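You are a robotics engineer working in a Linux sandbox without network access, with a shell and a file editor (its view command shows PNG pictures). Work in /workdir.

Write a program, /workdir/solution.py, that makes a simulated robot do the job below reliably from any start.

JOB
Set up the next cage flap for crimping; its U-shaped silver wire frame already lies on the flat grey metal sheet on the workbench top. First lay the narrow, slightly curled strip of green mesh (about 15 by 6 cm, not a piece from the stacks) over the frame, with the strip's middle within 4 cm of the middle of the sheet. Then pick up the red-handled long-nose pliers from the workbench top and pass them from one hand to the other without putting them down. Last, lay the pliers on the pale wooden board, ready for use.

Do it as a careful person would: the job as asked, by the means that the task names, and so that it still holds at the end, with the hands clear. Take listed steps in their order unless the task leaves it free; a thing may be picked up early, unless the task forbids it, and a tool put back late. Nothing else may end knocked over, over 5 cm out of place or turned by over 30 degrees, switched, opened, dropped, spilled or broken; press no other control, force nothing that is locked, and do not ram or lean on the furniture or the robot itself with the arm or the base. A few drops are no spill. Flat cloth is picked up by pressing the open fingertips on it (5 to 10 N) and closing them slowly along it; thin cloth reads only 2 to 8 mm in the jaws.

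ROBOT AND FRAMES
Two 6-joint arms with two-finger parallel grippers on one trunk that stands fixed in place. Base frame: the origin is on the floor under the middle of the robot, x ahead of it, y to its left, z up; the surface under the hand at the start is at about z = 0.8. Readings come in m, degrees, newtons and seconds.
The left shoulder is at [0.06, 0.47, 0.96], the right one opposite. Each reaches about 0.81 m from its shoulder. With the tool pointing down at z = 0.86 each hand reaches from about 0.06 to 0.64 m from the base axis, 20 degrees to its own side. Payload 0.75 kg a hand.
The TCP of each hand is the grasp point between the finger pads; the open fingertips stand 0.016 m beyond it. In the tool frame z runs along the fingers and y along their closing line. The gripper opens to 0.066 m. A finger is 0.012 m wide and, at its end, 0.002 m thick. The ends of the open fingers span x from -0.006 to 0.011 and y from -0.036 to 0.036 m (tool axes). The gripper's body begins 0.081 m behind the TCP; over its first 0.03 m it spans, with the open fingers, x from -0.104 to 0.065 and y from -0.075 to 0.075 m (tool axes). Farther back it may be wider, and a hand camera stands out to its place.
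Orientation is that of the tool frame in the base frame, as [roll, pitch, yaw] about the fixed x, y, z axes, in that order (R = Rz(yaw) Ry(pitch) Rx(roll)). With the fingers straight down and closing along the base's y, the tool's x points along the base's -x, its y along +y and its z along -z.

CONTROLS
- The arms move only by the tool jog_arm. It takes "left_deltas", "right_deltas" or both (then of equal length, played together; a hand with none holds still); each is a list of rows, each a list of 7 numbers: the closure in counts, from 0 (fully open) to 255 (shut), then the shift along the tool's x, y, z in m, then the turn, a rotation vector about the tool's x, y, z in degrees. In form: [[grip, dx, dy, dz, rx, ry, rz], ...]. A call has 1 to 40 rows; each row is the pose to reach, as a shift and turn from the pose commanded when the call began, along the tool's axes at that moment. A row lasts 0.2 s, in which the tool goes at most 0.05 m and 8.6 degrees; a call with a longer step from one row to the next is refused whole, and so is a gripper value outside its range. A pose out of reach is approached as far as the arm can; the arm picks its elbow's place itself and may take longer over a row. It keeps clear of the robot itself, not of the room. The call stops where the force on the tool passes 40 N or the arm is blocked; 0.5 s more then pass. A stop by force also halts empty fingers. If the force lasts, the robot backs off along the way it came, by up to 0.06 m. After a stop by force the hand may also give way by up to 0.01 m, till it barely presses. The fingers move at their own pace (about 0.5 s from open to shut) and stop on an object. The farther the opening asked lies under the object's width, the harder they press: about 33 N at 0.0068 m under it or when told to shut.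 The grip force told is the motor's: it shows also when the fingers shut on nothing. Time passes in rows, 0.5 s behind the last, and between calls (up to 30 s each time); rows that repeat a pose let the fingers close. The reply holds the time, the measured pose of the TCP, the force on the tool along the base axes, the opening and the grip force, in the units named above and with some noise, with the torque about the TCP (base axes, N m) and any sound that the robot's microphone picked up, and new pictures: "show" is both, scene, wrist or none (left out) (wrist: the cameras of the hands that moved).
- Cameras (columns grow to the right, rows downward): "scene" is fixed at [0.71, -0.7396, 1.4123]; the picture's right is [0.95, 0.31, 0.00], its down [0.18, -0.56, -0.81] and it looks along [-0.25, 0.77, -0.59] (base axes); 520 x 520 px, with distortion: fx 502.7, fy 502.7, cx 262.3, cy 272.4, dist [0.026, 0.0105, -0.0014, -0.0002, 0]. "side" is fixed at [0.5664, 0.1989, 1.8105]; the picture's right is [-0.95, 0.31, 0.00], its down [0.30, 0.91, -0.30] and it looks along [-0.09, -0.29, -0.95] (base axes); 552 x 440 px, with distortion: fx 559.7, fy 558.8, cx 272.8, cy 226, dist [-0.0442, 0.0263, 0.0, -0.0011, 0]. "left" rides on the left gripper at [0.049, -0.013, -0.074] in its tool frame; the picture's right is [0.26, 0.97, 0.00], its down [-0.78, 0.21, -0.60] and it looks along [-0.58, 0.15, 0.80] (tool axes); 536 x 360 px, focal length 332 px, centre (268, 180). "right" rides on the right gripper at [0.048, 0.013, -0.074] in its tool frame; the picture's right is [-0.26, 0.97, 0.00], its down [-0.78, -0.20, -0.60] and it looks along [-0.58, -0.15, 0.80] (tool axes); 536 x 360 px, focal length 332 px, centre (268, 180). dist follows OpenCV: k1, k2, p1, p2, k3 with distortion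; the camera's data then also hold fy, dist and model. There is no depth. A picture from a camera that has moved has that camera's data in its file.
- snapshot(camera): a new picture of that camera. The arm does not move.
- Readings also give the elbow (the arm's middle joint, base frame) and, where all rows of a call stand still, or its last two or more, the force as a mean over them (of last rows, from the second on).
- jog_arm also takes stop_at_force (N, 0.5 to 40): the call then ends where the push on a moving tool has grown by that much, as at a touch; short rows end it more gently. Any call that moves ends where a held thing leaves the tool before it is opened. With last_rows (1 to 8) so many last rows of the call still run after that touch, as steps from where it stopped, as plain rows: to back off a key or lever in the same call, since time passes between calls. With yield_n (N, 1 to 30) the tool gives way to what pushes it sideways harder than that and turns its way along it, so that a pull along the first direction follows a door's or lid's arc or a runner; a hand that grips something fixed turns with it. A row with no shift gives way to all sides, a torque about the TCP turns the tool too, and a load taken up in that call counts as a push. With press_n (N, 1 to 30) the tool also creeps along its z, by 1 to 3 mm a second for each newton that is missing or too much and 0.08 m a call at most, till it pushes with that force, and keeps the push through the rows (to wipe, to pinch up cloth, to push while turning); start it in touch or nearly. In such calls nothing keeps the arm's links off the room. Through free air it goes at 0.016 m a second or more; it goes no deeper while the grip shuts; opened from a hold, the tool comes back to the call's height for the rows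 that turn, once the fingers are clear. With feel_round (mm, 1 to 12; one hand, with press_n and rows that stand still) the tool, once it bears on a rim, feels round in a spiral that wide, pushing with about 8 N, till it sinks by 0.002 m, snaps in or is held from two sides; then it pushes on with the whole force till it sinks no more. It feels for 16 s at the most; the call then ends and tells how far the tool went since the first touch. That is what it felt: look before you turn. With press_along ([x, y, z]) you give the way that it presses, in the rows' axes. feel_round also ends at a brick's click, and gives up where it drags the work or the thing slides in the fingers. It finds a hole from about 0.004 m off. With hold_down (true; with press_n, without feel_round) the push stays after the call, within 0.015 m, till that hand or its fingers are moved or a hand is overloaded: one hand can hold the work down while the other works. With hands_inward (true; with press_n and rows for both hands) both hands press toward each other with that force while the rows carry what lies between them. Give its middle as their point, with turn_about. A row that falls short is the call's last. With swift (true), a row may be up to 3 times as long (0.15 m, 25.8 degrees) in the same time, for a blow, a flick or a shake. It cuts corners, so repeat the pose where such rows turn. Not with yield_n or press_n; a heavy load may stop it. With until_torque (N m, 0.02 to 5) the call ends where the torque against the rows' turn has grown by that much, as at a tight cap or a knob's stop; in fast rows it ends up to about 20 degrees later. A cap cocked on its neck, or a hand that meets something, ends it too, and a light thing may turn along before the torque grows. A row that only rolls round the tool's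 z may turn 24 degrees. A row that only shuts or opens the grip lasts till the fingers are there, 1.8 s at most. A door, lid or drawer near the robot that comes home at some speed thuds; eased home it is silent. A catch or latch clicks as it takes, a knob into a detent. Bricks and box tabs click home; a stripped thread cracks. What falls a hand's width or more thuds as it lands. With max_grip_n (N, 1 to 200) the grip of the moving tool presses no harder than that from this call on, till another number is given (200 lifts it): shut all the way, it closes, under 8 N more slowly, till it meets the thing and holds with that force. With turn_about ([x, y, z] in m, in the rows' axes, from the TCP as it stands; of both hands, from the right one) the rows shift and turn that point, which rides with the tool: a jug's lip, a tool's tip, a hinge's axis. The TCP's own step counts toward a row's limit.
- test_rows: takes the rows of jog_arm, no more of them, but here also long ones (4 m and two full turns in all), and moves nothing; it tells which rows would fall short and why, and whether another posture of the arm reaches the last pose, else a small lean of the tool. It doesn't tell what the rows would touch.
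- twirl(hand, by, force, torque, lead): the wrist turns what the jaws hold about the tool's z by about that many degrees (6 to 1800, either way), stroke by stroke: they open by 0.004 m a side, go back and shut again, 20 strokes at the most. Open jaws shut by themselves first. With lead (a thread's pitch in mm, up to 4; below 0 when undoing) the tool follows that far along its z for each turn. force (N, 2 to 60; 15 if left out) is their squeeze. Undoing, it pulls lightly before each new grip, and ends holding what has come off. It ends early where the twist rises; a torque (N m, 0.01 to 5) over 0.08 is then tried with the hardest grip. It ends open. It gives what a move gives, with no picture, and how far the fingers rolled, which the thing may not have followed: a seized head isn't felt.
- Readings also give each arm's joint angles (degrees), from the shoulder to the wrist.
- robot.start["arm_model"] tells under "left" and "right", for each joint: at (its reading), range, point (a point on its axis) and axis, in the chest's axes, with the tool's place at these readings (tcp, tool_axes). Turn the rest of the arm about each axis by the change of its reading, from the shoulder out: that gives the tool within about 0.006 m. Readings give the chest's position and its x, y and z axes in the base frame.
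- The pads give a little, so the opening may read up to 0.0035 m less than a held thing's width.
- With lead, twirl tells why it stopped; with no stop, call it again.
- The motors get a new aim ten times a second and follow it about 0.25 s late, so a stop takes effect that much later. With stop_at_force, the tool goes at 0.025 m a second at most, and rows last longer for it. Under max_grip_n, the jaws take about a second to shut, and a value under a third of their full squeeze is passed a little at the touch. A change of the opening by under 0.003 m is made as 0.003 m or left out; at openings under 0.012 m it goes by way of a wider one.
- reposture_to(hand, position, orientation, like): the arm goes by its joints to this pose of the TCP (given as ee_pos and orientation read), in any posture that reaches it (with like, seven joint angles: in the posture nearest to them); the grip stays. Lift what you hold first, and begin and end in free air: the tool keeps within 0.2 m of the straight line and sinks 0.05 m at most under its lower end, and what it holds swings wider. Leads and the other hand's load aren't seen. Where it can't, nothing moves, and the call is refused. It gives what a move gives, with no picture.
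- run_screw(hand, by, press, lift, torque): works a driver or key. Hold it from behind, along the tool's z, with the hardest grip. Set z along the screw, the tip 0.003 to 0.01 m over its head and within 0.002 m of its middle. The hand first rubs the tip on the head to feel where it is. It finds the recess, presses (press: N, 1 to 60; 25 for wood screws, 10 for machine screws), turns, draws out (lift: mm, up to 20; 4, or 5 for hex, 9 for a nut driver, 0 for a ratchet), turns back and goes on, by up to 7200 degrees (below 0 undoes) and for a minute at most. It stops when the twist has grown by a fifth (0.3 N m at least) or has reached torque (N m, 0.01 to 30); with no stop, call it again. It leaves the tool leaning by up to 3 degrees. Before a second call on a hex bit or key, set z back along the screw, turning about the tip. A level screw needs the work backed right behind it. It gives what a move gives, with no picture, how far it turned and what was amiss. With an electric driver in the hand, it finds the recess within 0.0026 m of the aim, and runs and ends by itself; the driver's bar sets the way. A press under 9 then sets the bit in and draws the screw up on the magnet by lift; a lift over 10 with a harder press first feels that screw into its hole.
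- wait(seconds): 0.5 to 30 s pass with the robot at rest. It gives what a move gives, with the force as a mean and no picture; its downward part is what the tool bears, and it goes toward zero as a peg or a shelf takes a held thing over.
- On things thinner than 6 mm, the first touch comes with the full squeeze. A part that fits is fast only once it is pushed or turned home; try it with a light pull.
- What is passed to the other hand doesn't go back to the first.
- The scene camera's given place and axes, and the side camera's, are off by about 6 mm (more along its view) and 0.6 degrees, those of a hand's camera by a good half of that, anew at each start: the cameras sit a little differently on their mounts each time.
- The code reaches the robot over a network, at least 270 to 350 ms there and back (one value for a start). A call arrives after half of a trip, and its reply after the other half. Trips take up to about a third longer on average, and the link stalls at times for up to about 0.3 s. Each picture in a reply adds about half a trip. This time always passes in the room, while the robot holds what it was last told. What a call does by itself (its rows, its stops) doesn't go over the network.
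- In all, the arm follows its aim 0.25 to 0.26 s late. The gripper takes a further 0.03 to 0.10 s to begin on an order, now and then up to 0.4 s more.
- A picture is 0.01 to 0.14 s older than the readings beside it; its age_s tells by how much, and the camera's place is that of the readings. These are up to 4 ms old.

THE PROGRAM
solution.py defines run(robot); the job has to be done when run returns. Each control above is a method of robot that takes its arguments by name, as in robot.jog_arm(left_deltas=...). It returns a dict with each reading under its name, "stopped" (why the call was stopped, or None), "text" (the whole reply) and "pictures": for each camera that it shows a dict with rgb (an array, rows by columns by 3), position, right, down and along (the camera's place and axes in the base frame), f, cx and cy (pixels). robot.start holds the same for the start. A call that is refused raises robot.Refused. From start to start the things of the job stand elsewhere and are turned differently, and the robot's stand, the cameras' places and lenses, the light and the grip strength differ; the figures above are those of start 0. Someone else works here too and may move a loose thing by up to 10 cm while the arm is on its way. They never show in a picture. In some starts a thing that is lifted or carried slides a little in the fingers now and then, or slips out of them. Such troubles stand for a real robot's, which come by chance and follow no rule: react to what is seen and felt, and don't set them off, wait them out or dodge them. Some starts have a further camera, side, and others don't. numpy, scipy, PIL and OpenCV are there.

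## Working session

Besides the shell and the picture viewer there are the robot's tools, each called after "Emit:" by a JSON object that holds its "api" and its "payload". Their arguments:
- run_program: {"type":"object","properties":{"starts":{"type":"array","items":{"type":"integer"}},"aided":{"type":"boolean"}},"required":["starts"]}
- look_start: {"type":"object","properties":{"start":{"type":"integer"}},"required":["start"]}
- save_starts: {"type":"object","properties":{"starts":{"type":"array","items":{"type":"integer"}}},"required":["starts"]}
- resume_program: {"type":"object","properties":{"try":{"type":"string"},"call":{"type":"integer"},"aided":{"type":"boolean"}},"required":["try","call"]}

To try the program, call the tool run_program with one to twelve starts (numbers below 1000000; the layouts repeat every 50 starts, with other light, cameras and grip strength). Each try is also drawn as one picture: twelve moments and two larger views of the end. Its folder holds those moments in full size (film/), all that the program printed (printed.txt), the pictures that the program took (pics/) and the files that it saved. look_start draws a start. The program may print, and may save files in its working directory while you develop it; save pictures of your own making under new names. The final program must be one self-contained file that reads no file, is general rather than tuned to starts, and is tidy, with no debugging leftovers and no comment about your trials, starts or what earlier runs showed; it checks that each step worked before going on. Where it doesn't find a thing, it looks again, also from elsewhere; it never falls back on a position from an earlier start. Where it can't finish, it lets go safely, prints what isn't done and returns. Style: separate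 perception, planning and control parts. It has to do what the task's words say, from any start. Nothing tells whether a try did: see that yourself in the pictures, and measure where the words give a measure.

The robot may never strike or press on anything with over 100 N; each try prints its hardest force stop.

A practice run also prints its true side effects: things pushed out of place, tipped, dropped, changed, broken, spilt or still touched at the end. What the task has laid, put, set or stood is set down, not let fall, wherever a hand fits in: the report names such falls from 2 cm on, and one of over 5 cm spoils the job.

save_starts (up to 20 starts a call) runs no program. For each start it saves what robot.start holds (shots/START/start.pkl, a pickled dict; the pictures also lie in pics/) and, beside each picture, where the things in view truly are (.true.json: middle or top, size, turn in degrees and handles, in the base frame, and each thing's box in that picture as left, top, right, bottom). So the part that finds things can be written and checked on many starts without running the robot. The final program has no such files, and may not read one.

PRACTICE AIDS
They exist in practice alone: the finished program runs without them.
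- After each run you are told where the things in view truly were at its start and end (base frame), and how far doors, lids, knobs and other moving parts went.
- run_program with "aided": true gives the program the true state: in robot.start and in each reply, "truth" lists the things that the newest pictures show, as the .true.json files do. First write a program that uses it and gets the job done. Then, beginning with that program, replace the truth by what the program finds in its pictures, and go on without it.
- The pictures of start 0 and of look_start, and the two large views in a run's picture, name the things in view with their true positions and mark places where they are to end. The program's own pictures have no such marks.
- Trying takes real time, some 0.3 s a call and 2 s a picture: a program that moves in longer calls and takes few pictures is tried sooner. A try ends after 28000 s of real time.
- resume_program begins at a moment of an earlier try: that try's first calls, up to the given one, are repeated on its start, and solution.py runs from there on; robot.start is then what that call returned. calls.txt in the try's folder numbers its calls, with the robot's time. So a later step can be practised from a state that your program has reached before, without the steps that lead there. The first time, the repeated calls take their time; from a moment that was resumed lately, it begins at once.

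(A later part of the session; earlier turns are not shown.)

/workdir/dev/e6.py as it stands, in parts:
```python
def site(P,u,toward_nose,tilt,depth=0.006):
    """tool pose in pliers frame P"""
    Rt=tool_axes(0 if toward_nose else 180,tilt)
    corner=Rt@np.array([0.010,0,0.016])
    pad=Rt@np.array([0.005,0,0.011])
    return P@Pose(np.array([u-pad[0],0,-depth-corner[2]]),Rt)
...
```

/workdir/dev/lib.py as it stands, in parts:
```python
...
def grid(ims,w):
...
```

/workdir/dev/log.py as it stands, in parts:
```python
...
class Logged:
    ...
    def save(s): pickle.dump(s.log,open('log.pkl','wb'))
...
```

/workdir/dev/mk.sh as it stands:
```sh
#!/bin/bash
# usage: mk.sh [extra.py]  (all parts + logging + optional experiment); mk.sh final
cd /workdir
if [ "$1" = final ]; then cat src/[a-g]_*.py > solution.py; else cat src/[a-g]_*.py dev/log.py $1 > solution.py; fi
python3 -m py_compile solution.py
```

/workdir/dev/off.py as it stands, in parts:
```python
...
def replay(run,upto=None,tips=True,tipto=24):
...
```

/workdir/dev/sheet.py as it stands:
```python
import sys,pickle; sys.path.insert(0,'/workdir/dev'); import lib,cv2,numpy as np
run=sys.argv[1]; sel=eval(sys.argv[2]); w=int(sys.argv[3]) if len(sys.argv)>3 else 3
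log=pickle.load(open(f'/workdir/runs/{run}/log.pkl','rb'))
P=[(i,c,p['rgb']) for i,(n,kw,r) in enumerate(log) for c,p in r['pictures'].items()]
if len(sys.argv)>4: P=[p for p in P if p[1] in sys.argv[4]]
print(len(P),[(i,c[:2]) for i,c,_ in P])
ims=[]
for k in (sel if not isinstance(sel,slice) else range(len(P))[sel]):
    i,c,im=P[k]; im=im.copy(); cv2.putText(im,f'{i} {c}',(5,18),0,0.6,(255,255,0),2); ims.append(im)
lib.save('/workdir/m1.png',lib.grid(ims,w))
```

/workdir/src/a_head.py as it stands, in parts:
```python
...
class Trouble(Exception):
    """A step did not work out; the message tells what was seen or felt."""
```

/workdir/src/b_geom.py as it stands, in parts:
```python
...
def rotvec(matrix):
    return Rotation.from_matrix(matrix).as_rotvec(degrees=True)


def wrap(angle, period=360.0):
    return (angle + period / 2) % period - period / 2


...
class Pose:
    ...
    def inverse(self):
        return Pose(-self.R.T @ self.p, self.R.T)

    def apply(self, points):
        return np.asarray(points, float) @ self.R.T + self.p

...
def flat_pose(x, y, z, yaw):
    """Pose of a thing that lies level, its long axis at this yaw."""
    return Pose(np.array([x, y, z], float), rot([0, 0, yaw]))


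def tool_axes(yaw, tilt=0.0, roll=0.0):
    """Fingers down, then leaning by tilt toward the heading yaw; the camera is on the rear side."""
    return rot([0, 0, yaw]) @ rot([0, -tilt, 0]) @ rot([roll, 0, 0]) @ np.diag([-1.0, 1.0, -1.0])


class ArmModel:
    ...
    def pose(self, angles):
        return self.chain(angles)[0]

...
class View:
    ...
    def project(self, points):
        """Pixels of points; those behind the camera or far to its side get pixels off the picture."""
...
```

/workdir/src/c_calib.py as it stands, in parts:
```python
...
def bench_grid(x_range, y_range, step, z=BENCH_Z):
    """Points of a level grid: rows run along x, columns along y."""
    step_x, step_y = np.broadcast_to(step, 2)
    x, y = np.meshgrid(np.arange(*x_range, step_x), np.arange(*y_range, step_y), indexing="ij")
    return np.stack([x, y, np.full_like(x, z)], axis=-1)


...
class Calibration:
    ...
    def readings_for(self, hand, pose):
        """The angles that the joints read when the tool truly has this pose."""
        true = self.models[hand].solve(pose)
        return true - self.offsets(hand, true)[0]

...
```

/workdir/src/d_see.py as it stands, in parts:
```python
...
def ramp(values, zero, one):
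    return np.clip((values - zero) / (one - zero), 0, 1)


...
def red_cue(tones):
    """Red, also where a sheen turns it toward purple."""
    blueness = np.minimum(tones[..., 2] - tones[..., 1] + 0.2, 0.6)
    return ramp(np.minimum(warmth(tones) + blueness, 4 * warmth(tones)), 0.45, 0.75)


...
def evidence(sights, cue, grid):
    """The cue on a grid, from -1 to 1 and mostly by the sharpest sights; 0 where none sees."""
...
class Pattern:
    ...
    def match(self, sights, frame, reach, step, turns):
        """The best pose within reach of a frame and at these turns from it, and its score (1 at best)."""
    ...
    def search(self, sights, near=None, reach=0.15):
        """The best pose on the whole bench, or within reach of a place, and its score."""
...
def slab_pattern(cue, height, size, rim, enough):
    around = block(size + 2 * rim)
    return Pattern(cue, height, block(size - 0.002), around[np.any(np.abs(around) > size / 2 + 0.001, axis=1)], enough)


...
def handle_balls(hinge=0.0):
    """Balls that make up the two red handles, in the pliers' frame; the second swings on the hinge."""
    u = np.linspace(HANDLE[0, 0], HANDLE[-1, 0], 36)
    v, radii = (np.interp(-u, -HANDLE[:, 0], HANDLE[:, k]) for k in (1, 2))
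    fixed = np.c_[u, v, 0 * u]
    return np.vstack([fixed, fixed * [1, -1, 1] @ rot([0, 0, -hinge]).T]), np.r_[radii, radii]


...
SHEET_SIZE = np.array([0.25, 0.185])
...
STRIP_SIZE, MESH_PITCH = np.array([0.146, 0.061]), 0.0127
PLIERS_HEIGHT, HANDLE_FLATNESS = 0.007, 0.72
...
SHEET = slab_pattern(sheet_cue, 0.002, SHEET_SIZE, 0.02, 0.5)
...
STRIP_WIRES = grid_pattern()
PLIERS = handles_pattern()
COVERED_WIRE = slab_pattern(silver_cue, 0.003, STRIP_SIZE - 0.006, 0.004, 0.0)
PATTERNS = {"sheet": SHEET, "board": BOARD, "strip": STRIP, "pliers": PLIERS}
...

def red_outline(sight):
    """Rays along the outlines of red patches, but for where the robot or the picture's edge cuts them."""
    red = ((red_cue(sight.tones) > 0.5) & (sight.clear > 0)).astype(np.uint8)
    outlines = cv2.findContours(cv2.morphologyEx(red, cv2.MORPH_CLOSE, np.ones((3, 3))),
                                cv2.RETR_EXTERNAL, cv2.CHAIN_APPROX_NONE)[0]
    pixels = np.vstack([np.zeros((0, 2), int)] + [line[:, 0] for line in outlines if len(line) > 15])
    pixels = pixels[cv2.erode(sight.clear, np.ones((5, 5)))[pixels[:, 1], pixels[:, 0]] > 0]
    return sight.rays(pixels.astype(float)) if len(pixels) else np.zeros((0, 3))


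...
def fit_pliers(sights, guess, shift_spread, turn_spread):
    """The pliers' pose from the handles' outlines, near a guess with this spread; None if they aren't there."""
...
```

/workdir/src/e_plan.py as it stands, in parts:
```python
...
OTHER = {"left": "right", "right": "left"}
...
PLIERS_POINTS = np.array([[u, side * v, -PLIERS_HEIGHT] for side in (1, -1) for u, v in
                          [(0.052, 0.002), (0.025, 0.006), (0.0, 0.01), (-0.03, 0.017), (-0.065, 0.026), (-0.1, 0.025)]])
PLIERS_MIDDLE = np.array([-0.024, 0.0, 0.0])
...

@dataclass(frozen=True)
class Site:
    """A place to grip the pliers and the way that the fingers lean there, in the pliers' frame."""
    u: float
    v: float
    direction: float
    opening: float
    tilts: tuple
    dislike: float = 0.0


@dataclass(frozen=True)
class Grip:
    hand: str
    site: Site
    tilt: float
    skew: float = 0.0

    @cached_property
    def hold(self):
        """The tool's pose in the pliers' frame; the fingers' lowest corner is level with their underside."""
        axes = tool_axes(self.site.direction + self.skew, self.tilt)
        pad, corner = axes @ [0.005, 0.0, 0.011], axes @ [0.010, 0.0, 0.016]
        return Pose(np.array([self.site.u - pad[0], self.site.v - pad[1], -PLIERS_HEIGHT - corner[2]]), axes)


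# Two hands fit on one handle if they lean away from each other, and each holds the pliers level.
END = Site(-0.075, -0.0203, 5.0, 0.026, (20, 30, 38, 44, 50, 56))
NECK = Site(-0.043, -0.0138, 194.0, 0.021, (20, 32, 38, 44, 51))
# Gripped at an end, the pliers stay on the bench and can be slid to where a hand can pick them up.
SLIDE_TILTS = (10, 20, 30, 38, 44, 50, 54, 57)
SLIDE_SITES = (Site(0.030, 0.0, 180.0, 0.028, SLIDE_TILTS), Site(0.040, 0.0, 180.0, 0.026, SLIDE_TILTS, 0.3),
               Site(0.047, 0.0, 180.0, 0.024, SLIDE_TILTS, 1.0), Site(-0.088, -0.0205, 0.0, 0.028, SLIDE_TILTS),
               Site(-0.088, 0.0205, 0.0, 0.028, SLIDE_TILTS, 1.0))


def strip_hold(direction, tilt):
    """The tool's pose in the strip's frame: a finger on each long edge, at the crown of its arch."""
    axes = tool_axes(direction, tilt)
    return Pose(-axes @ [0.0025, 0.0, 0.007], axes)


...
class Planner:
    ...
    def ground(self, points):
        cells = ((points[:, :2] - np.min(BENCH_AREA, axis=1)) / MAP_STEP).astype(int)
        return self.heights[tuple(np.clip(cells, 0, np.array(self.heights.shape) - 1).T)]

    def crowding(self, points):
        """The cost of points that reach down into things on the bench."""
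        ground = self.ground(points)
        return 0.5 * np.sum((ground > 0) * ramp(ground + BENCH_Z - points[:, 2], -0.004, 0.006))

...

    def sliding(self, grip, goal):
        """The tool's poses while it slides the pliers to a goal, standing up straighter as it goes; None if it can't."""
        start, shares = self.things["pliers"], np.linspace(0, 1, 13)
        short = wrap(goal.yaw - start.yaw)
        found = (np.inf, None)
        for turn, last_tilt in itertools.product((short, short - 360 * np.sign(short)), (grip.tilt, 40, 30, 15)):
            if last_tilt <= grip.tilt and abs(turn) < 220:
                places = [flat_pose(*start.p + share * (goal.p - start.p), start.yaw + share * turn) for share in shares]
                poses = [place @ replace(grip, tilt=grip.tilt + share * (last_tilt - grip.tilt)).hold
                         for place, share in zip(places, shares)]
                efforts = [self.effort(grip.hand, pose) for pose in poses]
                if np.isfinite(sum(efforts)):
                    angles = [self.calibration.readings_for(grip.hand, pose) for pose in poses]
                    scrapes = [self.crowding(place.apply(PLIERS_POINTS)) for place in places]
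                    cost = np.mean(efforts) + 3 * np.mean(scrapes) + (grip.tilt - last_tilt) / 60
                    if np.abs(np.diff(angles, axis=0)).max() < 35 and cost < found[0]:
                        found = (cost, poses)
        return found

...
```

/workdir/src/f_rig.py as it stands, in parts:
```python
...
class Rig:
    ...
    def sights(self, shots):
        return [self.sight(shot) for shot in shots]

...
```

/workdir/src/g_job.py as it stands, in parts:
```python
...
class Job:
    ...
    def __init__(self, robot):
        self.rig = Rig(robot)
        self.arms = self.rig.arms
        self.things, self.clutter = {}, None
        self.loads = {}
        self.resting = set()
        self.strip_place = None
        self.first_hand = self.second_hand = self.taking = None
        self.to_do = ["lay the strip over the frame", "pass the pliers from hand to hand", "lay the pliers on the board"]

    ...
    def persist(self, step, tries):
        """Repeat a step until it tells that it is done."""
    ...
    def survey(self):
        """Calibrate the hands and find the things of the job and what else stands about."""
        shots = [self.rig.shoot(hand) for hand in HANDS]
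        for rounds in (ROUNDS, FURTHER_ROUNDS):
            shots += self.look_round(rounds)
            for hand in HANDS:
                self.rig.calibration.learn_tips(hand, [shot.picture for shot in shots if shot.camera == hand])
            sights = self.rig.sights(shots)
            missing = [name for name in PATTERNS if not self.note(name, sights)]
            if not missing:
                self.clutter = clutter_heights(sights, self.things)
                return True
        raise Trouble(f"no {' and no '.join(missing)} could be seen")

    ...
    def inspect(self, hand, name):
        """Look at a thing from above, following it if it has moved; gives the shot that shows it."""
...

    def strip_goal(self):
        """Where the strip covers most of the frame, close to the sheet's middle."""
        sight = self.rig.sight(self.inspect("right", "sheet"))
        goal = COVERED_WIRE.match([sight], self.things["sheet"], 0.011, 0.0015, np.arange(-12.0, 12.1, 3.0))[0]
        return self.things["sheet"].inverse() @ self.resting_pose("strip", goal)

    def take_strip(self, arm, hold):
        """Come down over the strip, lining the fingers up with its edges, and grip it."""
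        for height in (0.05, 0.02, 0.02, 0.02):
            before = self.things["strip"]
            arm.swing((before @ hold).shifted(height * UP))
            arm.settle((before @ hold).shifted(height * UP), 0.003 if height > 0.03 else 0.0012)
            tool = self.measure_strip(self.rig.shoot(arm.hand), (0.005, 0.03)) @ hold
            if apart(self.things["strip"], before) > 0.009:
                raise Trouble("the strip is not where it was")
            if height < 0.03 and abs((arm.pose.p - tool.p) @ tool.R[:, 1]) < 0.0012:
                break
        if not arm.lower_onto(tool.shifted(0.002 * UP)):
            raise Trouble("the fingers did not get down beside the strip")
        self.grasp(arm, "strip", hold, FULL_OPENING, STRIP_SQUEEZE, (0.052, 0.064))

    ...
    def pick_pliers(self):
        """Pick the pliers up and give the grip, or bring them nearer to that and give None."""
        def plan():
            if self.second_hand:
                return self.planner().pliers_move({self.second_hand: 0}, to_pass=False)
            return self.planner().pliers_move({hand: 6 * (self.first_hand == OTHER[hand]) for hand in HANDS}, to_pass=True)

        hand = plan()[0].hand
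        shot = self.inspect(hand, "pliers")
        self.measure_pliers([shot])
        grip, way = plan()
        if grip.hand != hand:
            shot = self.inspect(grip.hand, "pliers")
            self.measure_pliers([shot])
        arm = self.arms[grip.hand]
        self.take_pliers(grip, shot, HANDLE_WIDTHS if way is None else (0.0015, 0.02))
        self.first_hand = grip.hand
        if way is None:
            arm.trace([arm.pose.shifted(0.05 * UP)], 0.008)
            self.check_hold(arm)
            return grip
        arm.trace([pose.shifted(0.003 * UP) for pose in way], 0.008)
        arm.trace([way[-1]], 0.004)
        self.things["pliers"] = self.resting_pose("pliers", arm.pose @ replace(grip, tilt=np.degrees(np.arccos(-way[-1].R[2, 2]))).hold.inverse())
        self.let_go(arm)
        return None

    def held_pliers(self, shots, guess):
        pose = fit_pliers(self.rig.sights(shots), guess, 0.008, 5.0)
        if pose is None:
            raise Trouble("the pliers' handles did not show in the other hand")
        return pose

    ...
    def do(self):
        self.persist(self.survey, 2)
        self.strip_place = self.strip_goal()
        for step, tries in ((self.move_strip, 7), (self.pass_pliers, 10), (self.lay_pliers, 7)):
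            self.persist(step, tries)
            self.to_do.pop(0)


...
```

```bash
cd /workdir; python3 dev/sheet.py 033_start3 'slice(18,24)' 3 'left right' | cut -c1-600
```

```text
50 [(0, 'ri'), (0, 'le'), (1, 'le'), (2, 'ri'), (7, 'le'), (9, 'le'), (11, 'le'), (13, 'le'), (15, 'le'), (17, 'ri'), (19, 'ri'), (21, 'ri'), (23, 'ri'), (25, 'ri'), (29, 'ri'), (31, 'ri'), (33, 'ri'), (35, 'ri'), (42, 'ri'), (49, 'ri'), (52, 'le'), (54, 'le'), (64, 'ri'), (73, 'le'), (75, 'le'), (85, 'ri'), (94, 'le'), (96, 'le'), (106, 'ri'), (116, 'le'), (118, 'le'), (129, 'ri'), (139, 'le'), (141, 'le'), (150, 'ri'), (160, 'le'), (162, 'le'), (172, 'ri'), (183, 'le'), (185, 'le'), (195, 'ri'), (204, 'le'), (206, 'le'), (215, 'ri'), (225, 'le'), (227, 'le'), (238, 'ri'), (248, 'le'), (250, 
```

View /workdir/m1.png

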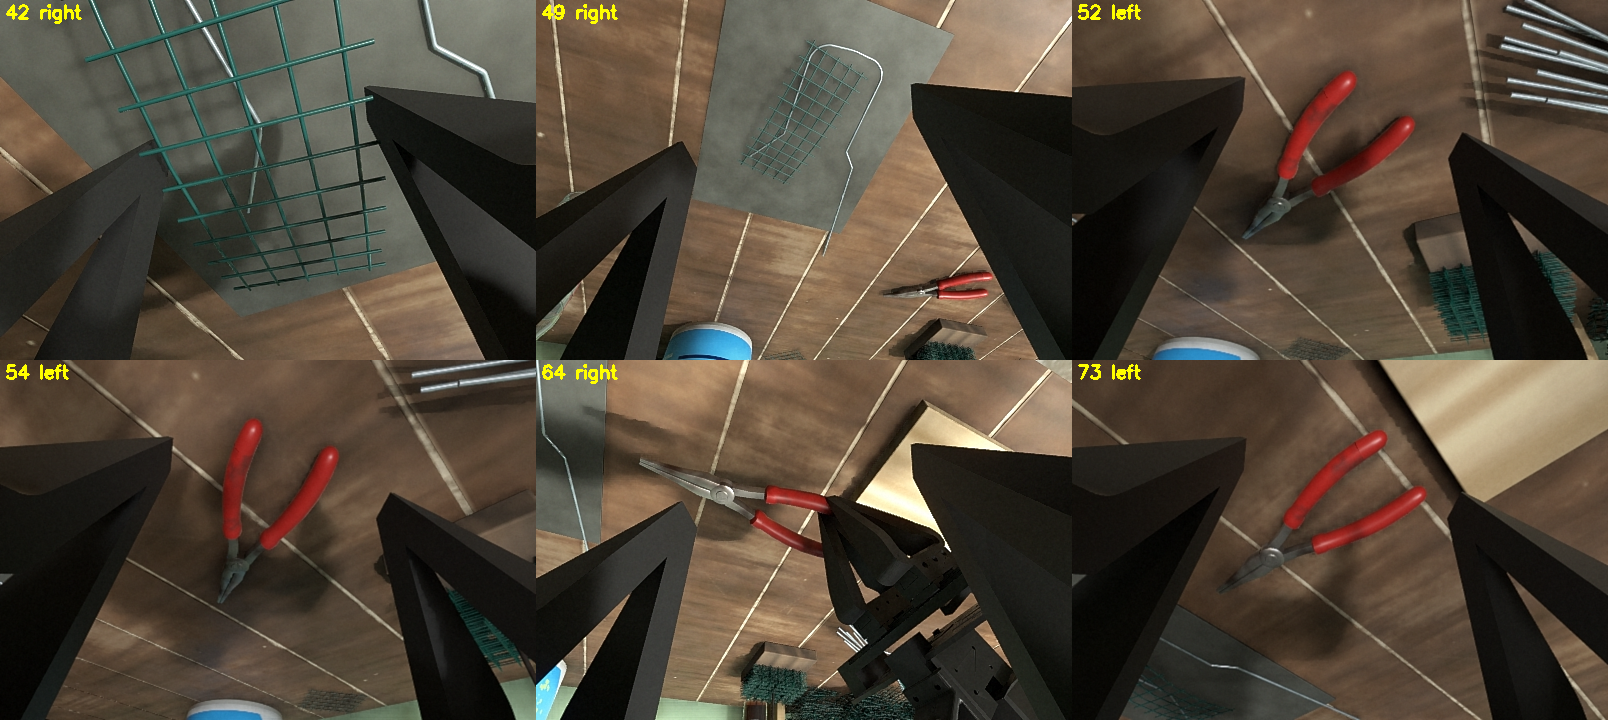

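```bash
cd /workdir; cat > dev/an30.py <<'E'
import sys
exec(open('/workdir/dev/off.py').read())
log,C,V,th=replay('033_start3',upto=64,tipto=25)
v=[v for v in V if v.i==64][0]
g=flat_pose(0.360,-0.050,0.869,-95)
im=v.rgb.copy()
im[v.clear==0]=im[v.clear==0]//2+np.array([0,0,100],np.uint8)
red=red_cue(v.tones)>0.5
im[red&(v.clear>0)]=(255,0,255)
for p in v.project(g.apply(handle_balls()[0])): cv2.circle(im,tuple(p.round().astype(int).tolist()),1,(0,255,0),-1)
import builtins
orig=redness
def redness(pose,hinge,sights):
    print(pose.p*1e3,rotvec(pose.R@g.R.T),hinge,orig(pose,hinge,sights))
    for p in v.project(pose.apply(handle_balls(hinge)[0])): cv2.circle(im,tuple(p.round().astype(int).tolist()),1,(255,255,0),-1)
    return orig(pose,hinge,sights)
fit_pliers([v],g,0.008,5.0)
lib.save('/workdir/m1.png',cv2.resize(im,None,fx=2,fy=2))
E
python3 dev/an30.py
```

```text
[361.9 -50.9 870.7] [1.5 2.8 0.3] 0.0215462298902808 0.0
```

View /workdir/m1.png

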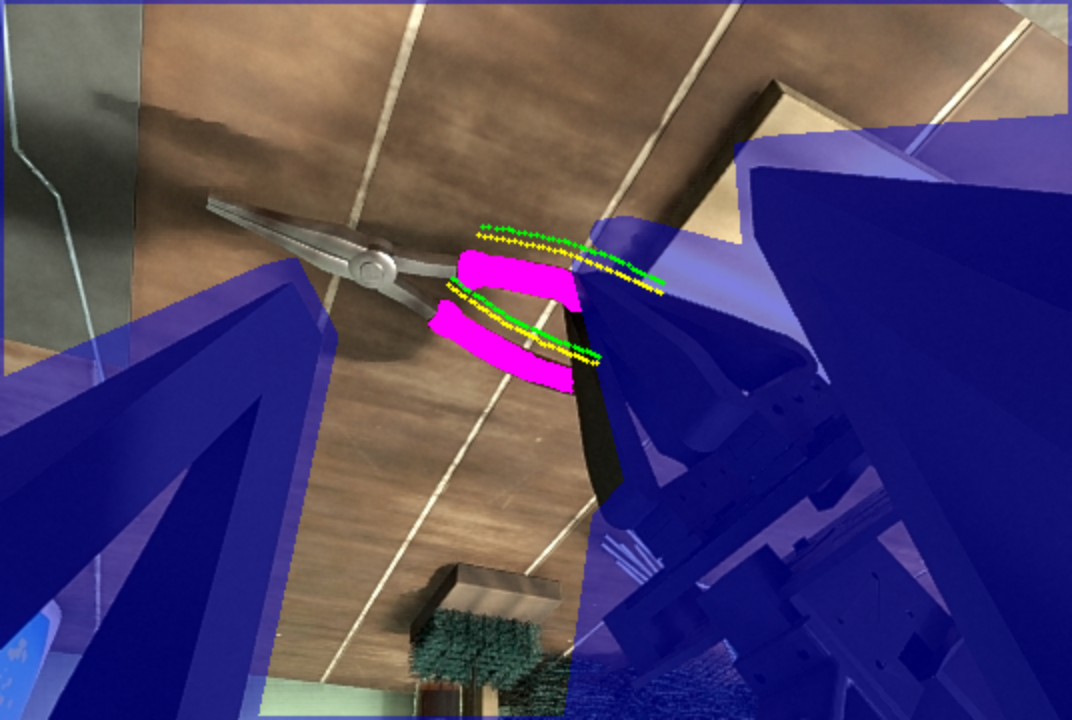

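```bash
cd /workdir; python3 - <<'E'
p='src/g_job.py'; s=open(p).read()
s=s.replace('''        pose = fit_pliers(self.rig.sights(shots), guess, 0.008, 5.0)
''','''        sights = self.rig.sights(shots)
        guess = PLIERS.match(sights[:1], guess, 0.03, 0.0015, np.arange(-9.0, 9.1, 3.0))[0]
        pose = fit_pliers(sights, guess, 0.008, 5.0)
''')
s=s.replace('''self.things["sheet"], 0.011, 0.0015, np.arange(-12.0, 12.1, 3.0))[0]''','''self.things["sheet"], 0.015, 0.0015, np.arange(-6.0, 6.1, 2.0))[0]''')
open(p,'w').write(s)
p='src/d_see.py'; s=open(p).read()
s=s.replace('''COVERED_WIRE = slab_pattern(silver_cue, 0.003, STRIP_SIZE - 0.006, 0.004, 0.0)''','''COVERED_WIRE = slab_pattern(silver_cue, 0.003, STRIP_SIZE + 0.014, 0.02, 0.0)''')
open(p,'w').write(s)
E
cat > dev/an31.py <<'E'
import sys
exec(open('/workdir/dev/off.py').read())
ims=[]
for run in ('033_start1','033_start3','033_start5'):
    log,C,V,th=replay(run,upto=30,tipto=25)
    v=[v for v in V if v.i>=27 and v.cam=='right'][0]
    sh,sc=SHEET.search([v])
    g=COVERED_WIRE.match([v],sh,0.015,0.0015,np.arange(-6.0,6.1,2.0))[0]
    print(run,sc,(g.p-sh.p)*1e3,g.yaw)
    im=v.rgb.copy()
    cv2.polylines(im,[v.project(g.apply(np.c_[np.array([[1,1],[1,-1],[-1,-1],[-1,1]])*STRIP_SIZE/2,np.zeros(4)])).round().astype(np.int32)],True,(0,255,0),1)
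    ims.append(im)
lib.save('/workdir/m1.png',lib.grid(ims,3))
E
python3 dev/an31.py; cat >> dev/an30.py <<'E'
g2,sc=PLIERS.match([v],g,0.03,0.0015,np.arange(-9,9.1,3)); print(g2.p*1e3,g2.yaw,sc)
fit_pliers([v],g2,0.008,5.0)
E
cp m1.png m2.png; python3 dev/an30.py
```

```text
033_start1 0.7052074074745178 [ -4.5 -10.5   0. ] 6.000000000000001
033_start3 0.7475036382675171 [-6. -9.  0.] 4.0
033_start5 0.7407268285751343 [ -4.5 -12.    0. ] 6.000000000000001
[361.9 -50.9 870.7] [1.5 2.8 0.3] 0.0215462298902808 0.0
[375.1 -49.8 869. ] -98.00000000000001 0.6567601561546326
[381.  -45.9 865. ] [-3.6 -2.3 -1.7] 0.5062373888766801 0.9824561403508771
```

View /workdir/m2.png

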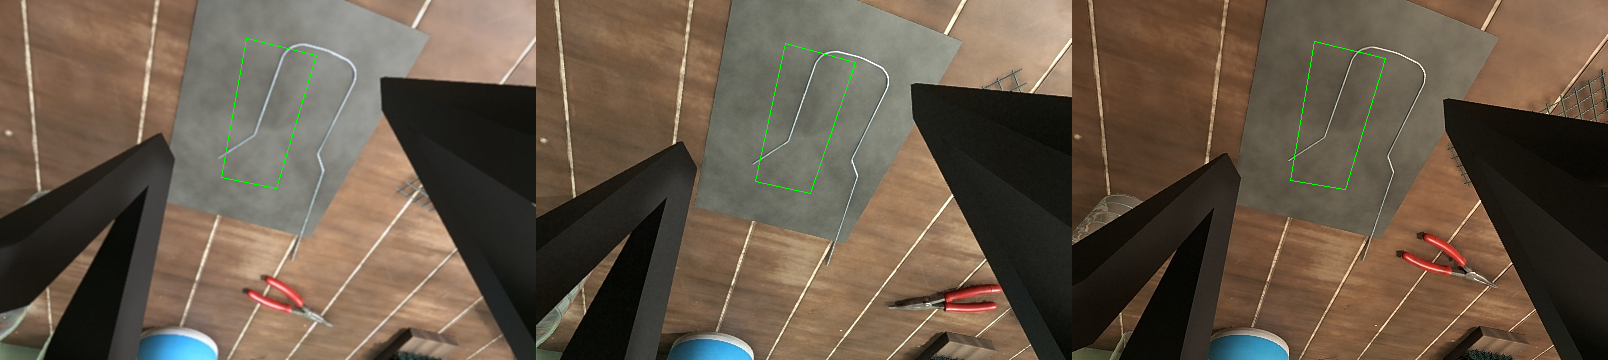

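```bash
cd /workdir; python3 - <<'E'
p='src/d_see.py'; s=open(p).read()
s=s.replace('''COVERED_WIRE = slab_pattern(silver_cue, 0.003, STRIP_SIZE + 0.014, 0.02, 0.0)
''','')
s=s.replace('''def red_outline(sight):''','''def frame_middle(sight, sheet):
    """The middle of the silver wire that lies on the sheet, in the sheet's frame."""
    grid = bench_grid(*np.outer(SHEET_SIZE / 2 - 0.01, [-1, 1]), 0.001, 0.001)
    wire = grid[evidence([sight], silver_cue, sheet.apply(grid)) > 0.5]
    if len(wire) < 100:
        raise Trouble("the wire frame did not show on the sheet")
    return wire.mean(axis=0)


def red_outline(sight):''')
open(p,'w').write(s)
p='src/g_job.py'; s=open(p).read()
a=s.index('    def strip_goal(self):'); b=s.index('    def take_strip(')
s=s[:a]+'''    def find_frame(self):
        """Note the strip's place on the sheet: along it, halfway from its middle to the frame's."""
        sight = self.rig.sight(self.inspect("right", "sheet"))
        x, y, _ = np.clip(frame_middle(sight, self.things["sheet"]) / 2, -0.012, 0.012)
        self.strip_place = flat_pose(x, y, STRIP_WIRES.height + 0.002, 0.0)
        return True

'''+s[b:]
s=s.replace('''        self.strip_place = self.strip_goal()
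''','''        self.persist(self.find_frame, 3)
''')
s=s.replace('''        hand = plan()[0].hand
        shot = self.inspect(hand, "pliers")
''','''        hand = plan()[0].hand
        if self.board_seen_by != (self.second_hand or OTHER[hand]):
            self.board_seen_by = self.second_hand or OTHER[hand]
            self.inspect(self.board_seen_by, "board")
        shot = self.inspect(hand, "pliers")
''')
s=s.replace('''        self.strip_place = None
''','''        self.strip_place = self.board_seen_by = None
''')
open(p,'w').write(s)
E
cat > dev/an31.py <<'E'
import sys
exec(open('/workdir/dev/off.py').read())
for run in ('033_start1','033_start3','033_start5'):
    log,C,V,th=replay(run,upto=30,tipto=25)
    v=[v for v in V if v.i>=27 and v.cam=='right'][0]
    sh,sc=SHEET.search([v])
    grid = bench_grid(*np.outer(SHEET_SIZE / 2 - 0.01, [-1, 1]), 0.001, 0.001)
    print(run,sc,sh.yaw,frame_middle(v,sh)*1e3,(evidence([v], silver_cue, sh.apply(grid)) > 0.5).sum())
E
python3 dev/an31.py; dev/mk.sh
cat > dev/brief.py <<'E'
import sys,glob,re
for d in sorted(glob.glob(f'/workdir/runs/{sys.argv[1]}*')):
    print('==',d.split('/')[-1])
    for l in open(d+'/notes.txt'):
        if re.search(sys.argv[2] if len(sys.argv)>2 else 'RAISED|!|pliers_move|meeting|squeeze|has_moved|is_laid|are_laid|everywhere',l): print('  ',l.strip()[:200])
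E
```

```text
033_start1 0.7052074074745178 0.0 [-27.3  23.2   1. ] 515
033_start3 0.7475036382675171 0.0 [-12.7  24.7   1. ] 634
033_start5 0.7407268285751343 0.0 [-8.  25.8  1. ] 669
```

Emit:
{"api": "run_program", "payload": {"starts": [3,6,10,16]}}

```text
start 3: the program ran to its end; ended at 204 s after 92 calls; force stops 0; side effects: none; picture: runs/034_start3/film.png
truly, at the start (base frame, m): curled fifteen by six centimetre mesh panel middle [0.357, -0.042, 0.807], turned -129.0 degrees; zinc sheet middle [0.41, -0.23, 0.801], turned -90.0 degrees; long-nose pliers middle [0.586, 0.032, 0.807], turned -62.0 degrees; cage base board middle [0.353, 0.192, 0.807], turned 88.0 degrees; wire frame middle [0.451, -0.209, 0.803], turned -90.0 degrees; bottle cap middle [0.589, -0.431, 0.995], turned -70.0 degrees; water bottle middle [0.589, -0.431, 0.899], turned -70.0 degrees; long-nose pliers handle middle [0.597, 0.061, 0.807], turned to 0.0 degrees (shut 0.0, open 30.0); finished mesh flap middle [0.598, 0.294, 0.822], turned 138.0 degrees; finished mesh flap middle [0.597, 0.302, 0.829], turned 138.0 degrees; finished mesh flap middle [0.601, 0.296, 0.825], turned 137.0 degrees; finished mesh flap middle [0.602, 0.304, 0.836], turned 139.0 degrees; finished mesh flap middle [0.597, 0.306, 0.832], turned 134.0 degrees; finished mesh flap middle [0.594, 0.293, 0.812], turned 136.0 degrees; finished mesh flap middle [0.59, 0.299, 0.815], turned 135.0 degrees; finished mesh flap middle [0.592, 0.295, 0.808], turned 137.0 degrees
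truly, at the end (base frame, m): curled fifteen by six centimetre mesh panel middle [0.402, -0.22, 0.81], turned 180.0 degrees; zinc sheet middle [0.41, -0.23, 0.801], turned -90.0 degrees; long-nose pliers middle [0.328, 0.181, 0.822], turned -109.0 degrees; cage base board middle [0.353, 0.192, 0.807], turned 88.0 degrees; long-nose pliers handle middle [0.357, 0.193, 0.822], turned to 0.4 degrees (shut 0.0, open 30.0); wire frame middle [0.451, -0.209, 0.803], turned -90.0 degrees; bottle cap middle [0.589, -0.431, 0.995], turned -70.0 degrees; water bottle middle [0.589, -0.431, 0.899], turned -70.0 degrees
truly, parts that move: long-nose pliers handle turns from 0 (shut) to 30 (open) degrees: 0 at the start, 0 to 0.6 on the way, 0.4 at the end; row of wire tips turns from 0 (shut) to 120 (open) degrees: -0 at the start, -0 to -0 on the way, -0 at the end; row of wire tips turns from 0 (shut) to 120 (open) degrees: -0 at the start, -0 to -0 on the way, -0 at the end; row of wire ends turns from 0 (shut) to 100 (open) degrees: -0 at the start, -0 to -0 on the way, -0 at the end; row of wire ends turns from 0 (shut) to 100 (open) degrees: 0 at the start, 0 to 0 on the way, 0 at the end; row of wire tips turns from 0 (shut) to 120 (open) degrees: -0 at the start, -0 to -0 on the way, -0 at the end; row of wire ends turns from 0 (shut) to 100 (open) degrees: -0 at the start, -0 to -0 on the way, -0 at the end; row of wire tips turns from 0 (shut) to 120 (open) degrees: -0 at the start, -0 to -0 on the way, -0 at the end
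Done: the strip lies over the frame, and the pliers changed hands and lie on the board.

start 6: the program ran to its end; ended at 200 s after 91 calls; force stops 0; side effects: none; picture: runs/034_start6/film.png
truly, at the start (base frame, m): curled fifteen by six centimetre mesh panel middle [0.374, -0.018, 0.807], turned 147.0 degrees; zinc sheet middle [0.41, -0.18, 0.801], turned -90.0 degrees; long-nose pliers middle [0.568, 0.039, 0.807], turned 133.0 degrees; cage base board middle [0.359, 0.232, 0.807], turned -86.0 degrees; wire frame middle [0.451, -0.159, 0.803], turned -90.0 degrees; bottle cap middle [0.589, -0.381, 0.995], turned -70.0 degrees; water bottle middle [0.589, -0.381, 0.899], turned -70.0 degrees; long-nose pliers handle middle [0.566, 0.008, 0.807], turned to 0.0 degrees (shut 0.0, open 30.0); finished mesh flap middle [0.597, 0.344, 0.822], turned 138.0 degrees
truly, at the end (base frame, m): curled fifteen by six centimetre mesh panel middle [0.405, -0.172, 0.81], turned -1.0 degrees; zinc sheet middle [0.41, -0.18, 0.801], turned -90.0 degrees; long-nose pliers middle [0.363, 0.228, 0.822], turned 80.0 degrees; cage base board middle [0.359, 0.232, 0.807], turned -86.0 degrees; long-nose pliers handle middle [0.336, 0.212, 0.822], turned to 0.0 degrees (shut 0.0, open 30.0); bottle cap middle [0.589, -0.381, 0.995], turned -70.0 degrees; wire frame middle [0.451, -0.159, 0.803], turned -90.0 degrees; water bottle middle [0.589, -0.381, 0.899], turned -70.0 degrees
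truly, parts that move: long-nose pliers handle turns from 0 (shut) to 30 (open) degrees: 0 at the start, 0 to 0.8 on the way, 0 at the end; row of wire ends turns from 0 (shut) to 100 (open) degrees: -0 at the start, -0 to -0 on the way, -0 at the end
Done: the strip lies over the frame, and the pliers changed hands and lie on the board.

start 10: the program ran to its end; ended at 194 s after 89 calls; force stops 0; side effects: none; picture: runs/034_start10/film.png
truly, at the start (base frame, m): curled fifteen by six centimetre mesh panel middle [0.31, -0.038, 0.807], turned 178.0 degrees; zinc sheet middle [0.41, -0.23, 0.801], turned -90.0 degrees; long-nose pliers middle [0.629, 0.003, 0.807], turned 8.0 degrees; cage base board middle [0.335, 0.17, 0.807], turned -74.0 degrees; wire frame middle [0.451, -0.209, 0.803], turned -90.0 degrees; long-nose pliers handle middle [0.605, 0.023, 0.807], turned to 0.0 degrees (shut 0.0, open 30.0); bottle cap middle [0.589, -0.431, 0.995], turned -70.0 degrees; water bottle middle [0.589, -0.431, 0.899], turned -70.0 degrees; finished mesh flap middle [0.598, 0.294, 0.822], turned 138.0 degrees; finished mesh flap middle [0.597, 0.302, 0.829], turned 138.0 degrees; finished mesh flap middle [0.601, 0.296, 0.825], turned 137.0 degrees; finished mesh flap middle [0.594, 0.293, 0.812], turned 136.0 degrees; finished mesh flap middle [0.59, 0.299, 0.815], turned 135.0 degrees; finished mesh flap middle [0.597, 0.306, 0.832], turned 134.0 degrees; finished mesh flap middle [0.602, 0.304, 0.836], turned 139.0 degrees; finished mesh flap middle [0.592, 0.295, 0.808], turned 137.0 degrees
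truly, at the end (base frame, m): curled fifteen by six centimetre mesh panel middle [0.398, -0.219, 0.81], turned -180.0 degrees; zinc sheet middle [0.41, -0.23, 0.801], turned -90.0 degrees; long-nose pliers middle [0.34, 0.169, 0.822], turned 92.0 degrees; cage base board middle [0.335, 0.17, 0.807], turned -74.0 degrees; wire frame middle [0.451, -0.209, 0.803], turned -90.0 degrees; long-nose pliers handle middle [0.318, 0.147, 0.822], turned to 0.6 degrees (shut 0.0, open 30.0); bottle cap middle [0.589, -0.431, 0.995], turned -70.0 degrees; water bottle middle [0.589, -0.431, 0.899], turned -70.0 degrees
truly, parts that move: long-nose pliers handle turns from 0 (shut) to 30 (open) degrees: 0 at the start, 0 to 0.6 on the way, 0.6 at the end; row of wire tips turns from 0 (shut) to 120 (open) degrees: -0 at the start, -0 to -0 on the way, -0 at the end; row of wire tips turns from 0 (shut) to 120 (open) degrees: -0 at the start, -0 to -0 on the way, -0 at the end; row of wire tips turns from 0 (shut) to 120 (open) degrees: -0 at the start, -0 to -0 on the way, -0 at the end; row of wire tips turns from 0 (shut) to 120 (open) degrees: -0 at the start, -0 to -0 on the way, -0 at the end; row of wire tips turns from 0 (shut) to 120 (open) degrees: -0 at the start, -0 to -0 on the way, -0 at the end; row of wire tips turns from 0 (shut) to 120 (open) degrees: -0 at the start, -0 to -0 on the way, -0 at the end; row of wire tips turns from 0 (shut) to 120 (open) degrees: -0 at the start, -0 to -0 on the way, -0 at the end
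Done: the strip lies over the frame, and the pliers changed hands and lie on the board.

start 16: the program ran to its end; ended at 207 s after 93 calls; force stops 0; side effects: none; picture: runs/034_start16/film.png
truly, at the start (base frame, m): curled fifteen by six centimetre mesh panel middle [0.382, -0.028, 0.807], turned 145.0 degrees; zinc sheet middle [0.46, -0.23, 0.801], turned -90.0 degrees; long-nose pliers middle [0.571, -0.008, 0.807], turned -135.0 degrees; cage base board middle [0.43, 0.15, 0.807], turned 0.0 degrees; wire frame middle [0.501, -0.209, 0.803], turned -90.0 degrees; long-nose pliers handle middle [0.603, -0.009, 0.807], turned to 0.0 degrees (shut 0.0, open 30.0)
truly, at the end (base frame, m): curled fifteen by six centimetre mesh panel middle [0.446, -0.219, 0.81], turned 0.0 degrees; zinc sheet middle [0.46, -0.23, 0.801], turned -90.0 degrees; long-nose pliers middle [0.431, 0.143, 0.822], turned 2.0 degrees; cage base board middle [0.43, 0.15, 0.807], turned 0.0 degrees; long-nose pliers handle middle [0.409, 0.166, 0.822], turned to 0.0 degrees (shut 0.0, open 30.0); wire frame middle [0.501, -0.209, 0.803], turned -90.0 degrees
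truly, parts that move: long-nose pliers handle turns from 0 (shut) to 30 (open) degrees: 0 at the start, 0 to 0.6 on the way, 0 at the end
Done: the strip lies over the frame, and the pliers changed hands and lie on the board.
```

```bash
cd /workdir; cat dev/plan.py; python3 - <<'E'
p='/workdir/src/e_plan.py'; s=open(p).read()
a=s.index('@dataclass(frozen=True)\nclass Site:'); b=s.index('def strip_hold(')
s=s[:a]+'''@dataclass(frozen=True)
class Site:
    """A place to grip the pliers and the way that the fingers lean there, in the pliers' frame."""
    u: float
    v: float
    direction: float
    opening: float
    tilts: tuple = (10, 20, 30, 38, 44, 50, 54, 57)
    squeeze: float = 200
    widths: tuple = (0.007, 0.016)
    dislike: float = 0.0


@dataclass(frozen=True)
class Grip:
    hand: str
    site: Site
    tilt: float
    skew: float = 0.0

    @cached_property
    def hold(self):
        """The tool's pose in the pliers' frame; the fingers' lowest corner is level with their underside."""
        axes = tool_axes(self.site.direction + self.skew, self.tilt)
        pad, corner = axes @ [0.005, 0.0, 0.011], axes @ [0.010, 0.0, 0.016]
        return Pose(np.array([self.site.u - pad[0], self.site.v - pad[1], -PLIERS_HEIGHT - corner[2]]), axes)


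@dataclass(frozen=True)
class Move:
    """A grip on the lying pliers; with a way (poses of the tool), they are slid to the goal and not lifted."""
    cost: float = np.inf
    grip: Grip = None
    way: list = None
    goal: Pose = None


def cheapest(moves):
    return min(moves, key=lambda move: move.cost, default=Move())


# Two hands fit on one handle if they lean away from each other, and each holds the pliers level.
END = Site(-0.075, -0.0203, 5.0, 0.026, (20, 30, 38, 44, 50, 56))
NECK = Site(-0.043, -0.0138, 194.0, 0.021, (20, 32, 38, 44, 51))
# By the head or a handle's tail, far pliers can be steered over the bench to where a hand can pick them up.
STEER_SITES = (Site(0.011, 0.0, 180.0, 0.034, squeeze=12, widths=(0.011, 0.026)),
               Site(0.020, 0.0, 180.0, 0.032, squeeze=12, widths=(0.009, 0.024), dislike=1.0),
               Site(-0.086, -0.0205, 0.0, 0.028, squeeze=12, widths=(0.006, 0.016)),
               Site(-0.086, 0.0205, 0.0, 0.028, squeeze=12, widths=(0.006, 0.016), dislike=1.0))
# The tapering nose may shoot out of the fingers, so it only serves for a gentle, straight tug.
TUG_SITES = tuple(Site(u, 0.0, 180.0, 0.026, squeeze=6, widths=(0.003, 0.02), dislike=dislike)
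                  for u, dislike in ((0.028, 0.0), (0.035, 0.5), (0.041, 1.2), (0.047, 2.5)))


'''+s[b:]
a=s.index('    def sliding(self, grip, goal):')
s=s[:a]+'''    def grips(self, hand, sites):
        """The three best grips at these sites on the pliers as they lie."""
        grips = [Grip(hand, site, tilt, skew) for site in sites for tilt in site.tilts for skew in range(-40, 41, 10)]
        moves = [Move(self.effort(hand, self.things["pliers"] @ grip.hold) + grip.site.dislike + (grip.skew / 22) ** 2
                      + ramp(grip.tilt, 40, 60), grip) for grip in grips]
        return [move for move in sorted(moves, key=lambda move: move.cost)[:3] if np.isfinite(move.cost)]

    def sliding(self, grip, goal):
        """The move that slides the pliers to a goal; they turn square to the fingers, which stand up as they go."""
        square = replace(grip, skew=0.0)
        start, shares = self.things["pliers"] @ grip.hold @ square.hold.inverse(), np.linspace(0, 1, 13)
        short, moves = wrap(goal.yaw - start.yaw), []
        for turn, last_tilt in itertools.product((short, short - 360 * np.sign(short)), {grip.tilt, 45, 35, 25, 10}):
            if last_tilt <= grip.tilt and abs(turn) < 200:
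                places = [flat_pose(*start.p + share * (goal.p - start.p), start.yaw + share * turn) for share in shares]
                way = [place @ replace(square, tilt=grip.tilt + share * (last_tilt - grip.tilt)).hold
                       for place, share in zip(places, shares)]
                effort = np.mean([self.effort(grip.hand, pose) for pose in way])
                if np.isfinite(effort):
                    angles = [self.calibration.readings_for(grip.hand, pose) for pose in way]
                    scrape = np.mean([self.crowding(place.apply(PLIERS_POINTS)) for place in places])
                    if np.abs(np.diff(angles, axis=0)).max() < 30:
                        moves.append(Move(effort + 3 * scrape + (grip.tilt - last_tilt) / 60, grip, way, goal))
        return cheapest(moves)

    def steering(self, hand, onward):
        """The move that steers the pliers toward where this hand can take one of the onward grips."""
        pliers, chosen = self.things["pliers"], self.grips(hand, STEER_SITES)
        places = [flat_pose(x, y, pliers.p[2], yaw) @ flat_pose(*-PLIERS_MIDDLE, 0) for x, y, yaw in itertools.product(
            np.arange(0.42, 0.70, 0.03), np.arange(-0.18, 0.19, 0.03), range(0, 360, 15))]
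        places = [pose for pose in places if not self.ground(pose.apply(PLIERS_POINTS * [1.15, 1.6, 1])).any()]
        if not chosen or not places:
            return Move()
        marks = np.array([pose.apply(PLIERS_POINTS[[0, 5]]).ravel() for pose in [pliers] + places])
        distances = 6 * np.linalg.norm(marks[:, None] - marks[None, 1:], axis=2)
        picking = np.array([min(cost + 2 * self.effort(hand, pose @ grip.hold) for grip, cost in onward.items())
                            for pose in places])
        costs = distances[0] + np.minimum(picking, 2 + np.min(2 * distances[1:] + picking, axis=1))
        found = Move()
        for taking, k in itertools.product(chosen, np.argsort(costs)[:150]):
            if taking.cost + costs[k] < found.cost and distances[0, k] > 0.2:
                move = self.sliding(taking.grip, places[k])
                found = cheapest([found, replace(move, cost=move.cost + taking.cost + costs[k])])
        return found

    def tugging(self, hand):
        """The move that draws the pliers straight in by the nose."""
        moves = []
        for taking, length in itertools.product(self.grips(hand, TUG_SITES), (0.02, 0.04, 0.06, 0.08)):
            tool = self.things["pliers"] @ taking.grip.hold
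            start = tool @ replace(taking.grip, skew=0.0).hold.inverse()
            move = self.sliding(taking.grip, start @ flat_pose(length, 0, 0, 0))
            moves.append(replace(move, cost=move.cost + taking.cost + 40 * (0.08 - length)))
        return cheapest(moves)

    def pliers_move(self, hand, to_pass):
        """This hand's best next move on the lying pliers, whether it is to pass them on or to lay them."""
        grips = [Grip(hand, site, tilt) for site in (END, NECK) for tilt in site.tilts]
        costs = [(self.taking if to_pass else self.laying)(grip)[0] + abs(grip.tilt - 42) / 20 for grip in grips]
        onward = {grip: cost for grip, cost in zip(grips, costs) if np.isfinite(cost)}
        if not onward:
            return Move()
        least = min(onward.values())
        found = cheapest(Move(cost + self.effort(hand, self.things["pliers"] @ grip.hold), grip)
                         for grip, cost in onward.items())
        if found.cost > least + 2:
            move = self.steering(hand, {grip: cost for grip, cost in onward.items() if 38 <= grip.tilt <= 44} or onward)
            found = cheapest([found, replace(move, cost=move.cost + 1.5)])
        if found.cost > least + 8:
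            move = self.tugging(hand)
            found = cheapest([found, replace(move, cost=move.cost + least + 8)])
        return found
'''
open(p,'w').write(s)
E
```

```text
exec(open('dev/off.py').read())
def things_of(th):
    f=lambda n,z,d=0: flat_pose(*th[n]['centre'][:2],z,th[n]['yaw']+d)
    return dict(sheet=f('zinc sheet',0.802,90),board=f('cage base board',0.815),strip=f(STRIP_NAME,0.8133),pliers=true_pliers(th))
G=bench_grid(*BENCH_AREA,MAP_STEP/3)[::3,::3]
def fake_clutter(sh):
    h=np.zeros(G.shape[:2]); X=G[...,:2]-sh.p[:2]
    def seg(a,b,r,z):
        a,b=np.array(a),np.array(b);t=np.clip((X-a)@(b-a)/((b-a)@(b-a)+1e-12),0,1); m=np.linalg.norm(X-a-t[...,None]*(b-a),axis=-1)<r; h[m]=np.maximum(h[m],z)
    seg((0.02,0.06),(0.17,0.085),0.003,0.004); seg((0.179,-0.2),(0.3,-0.28),0.035,.25); seg((0.447,-0.017),(0.6,-0.05),0.08,.25); seg((0.36,0.363),(0.42,0.37),0.05,.25); seg((0.17,0.40),(0.27,0.54),0.025,.25);seg((0.24,0.58),(0.33,0.66),0.05,.25)
    return h
def nm(g): return f"{g.hand[0]} {'END' if g.site==END else 'NECK' if g.site==NECK else (g.site.u,g.site.v)} t{g.tilt} k{g.skew}"
if __name__=='__main__':
  for s in eval(sys.argv[1]):
    d,th=lib.load(s); C=Calibration(d,{h:ArmModel(d,h) for h in HANDS}); T=things_of(th); cl=fake_clutter(T['sheet']); o=f'{s:2d}'; t0=time.time()
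    try:
        for k in range(3):
            goal=T['sheet']@flat_pose(-0.01,0.01,0.015,5); h,hold,P=Planner(C,T,cl).strip_move(goal)
            o+=f" strip {h[0]} t{np.degrees(np.arccos(-hold.R[2,2])):.0f} e{C.readings_for(h,T['strip']@hold)[2]:.0f}"; T['strip']=P
            if np.linalg.norm(P.p-goal.p)<0.001: break
        hands={'left':0,'right':0}
        for k in range(5):
            pl=Planner(C,T,cl); g,way=pl.pliers_move(hands,True); q=C.readings_for(g.hand,T['pliers']@g.hold)
            o+=f" | {nm(g)} e{q[2]:.0f} p{q[4]:.0f}"; hands={g.hand:0,OTHER[g.hand]:6}
            if way is None: break
            w=way[-1]; P=w@replace(g,tilt=np.degrees(np.arccos(-w.R[2,2]))).hold.inverse(); o+=f" ->{P.p[0]:.2f},{P.p[1]:.2f} {wrap(P.yaw-T['pliers'].yaw):+.0f} t{np.degrees(np.arccos(-w.R[2,2])):.0f}"; T['pliers']=P
        c,t=pl.taking(g); Q=pl.meeting(g,t); c,B=pl.laying(t)
        o+=f" || t{t.tilt} Q {Q.p[0]:.2f},{Q.p[1]:.2f},{Q.yaw:.0f} lay {c:.1f} e{C.readings_for(t.hand,B@t.hold)[2]:.0f} m{covers(T['board'],BOARD_SIZE,B.apply(PLIERS_POINTS)).min()*1e3:.0f}"
    except Trouble as e: o+=' FAIL '+str(e)
    print(o,f'{time.time()-t0:.0f}s',flush=True)
```

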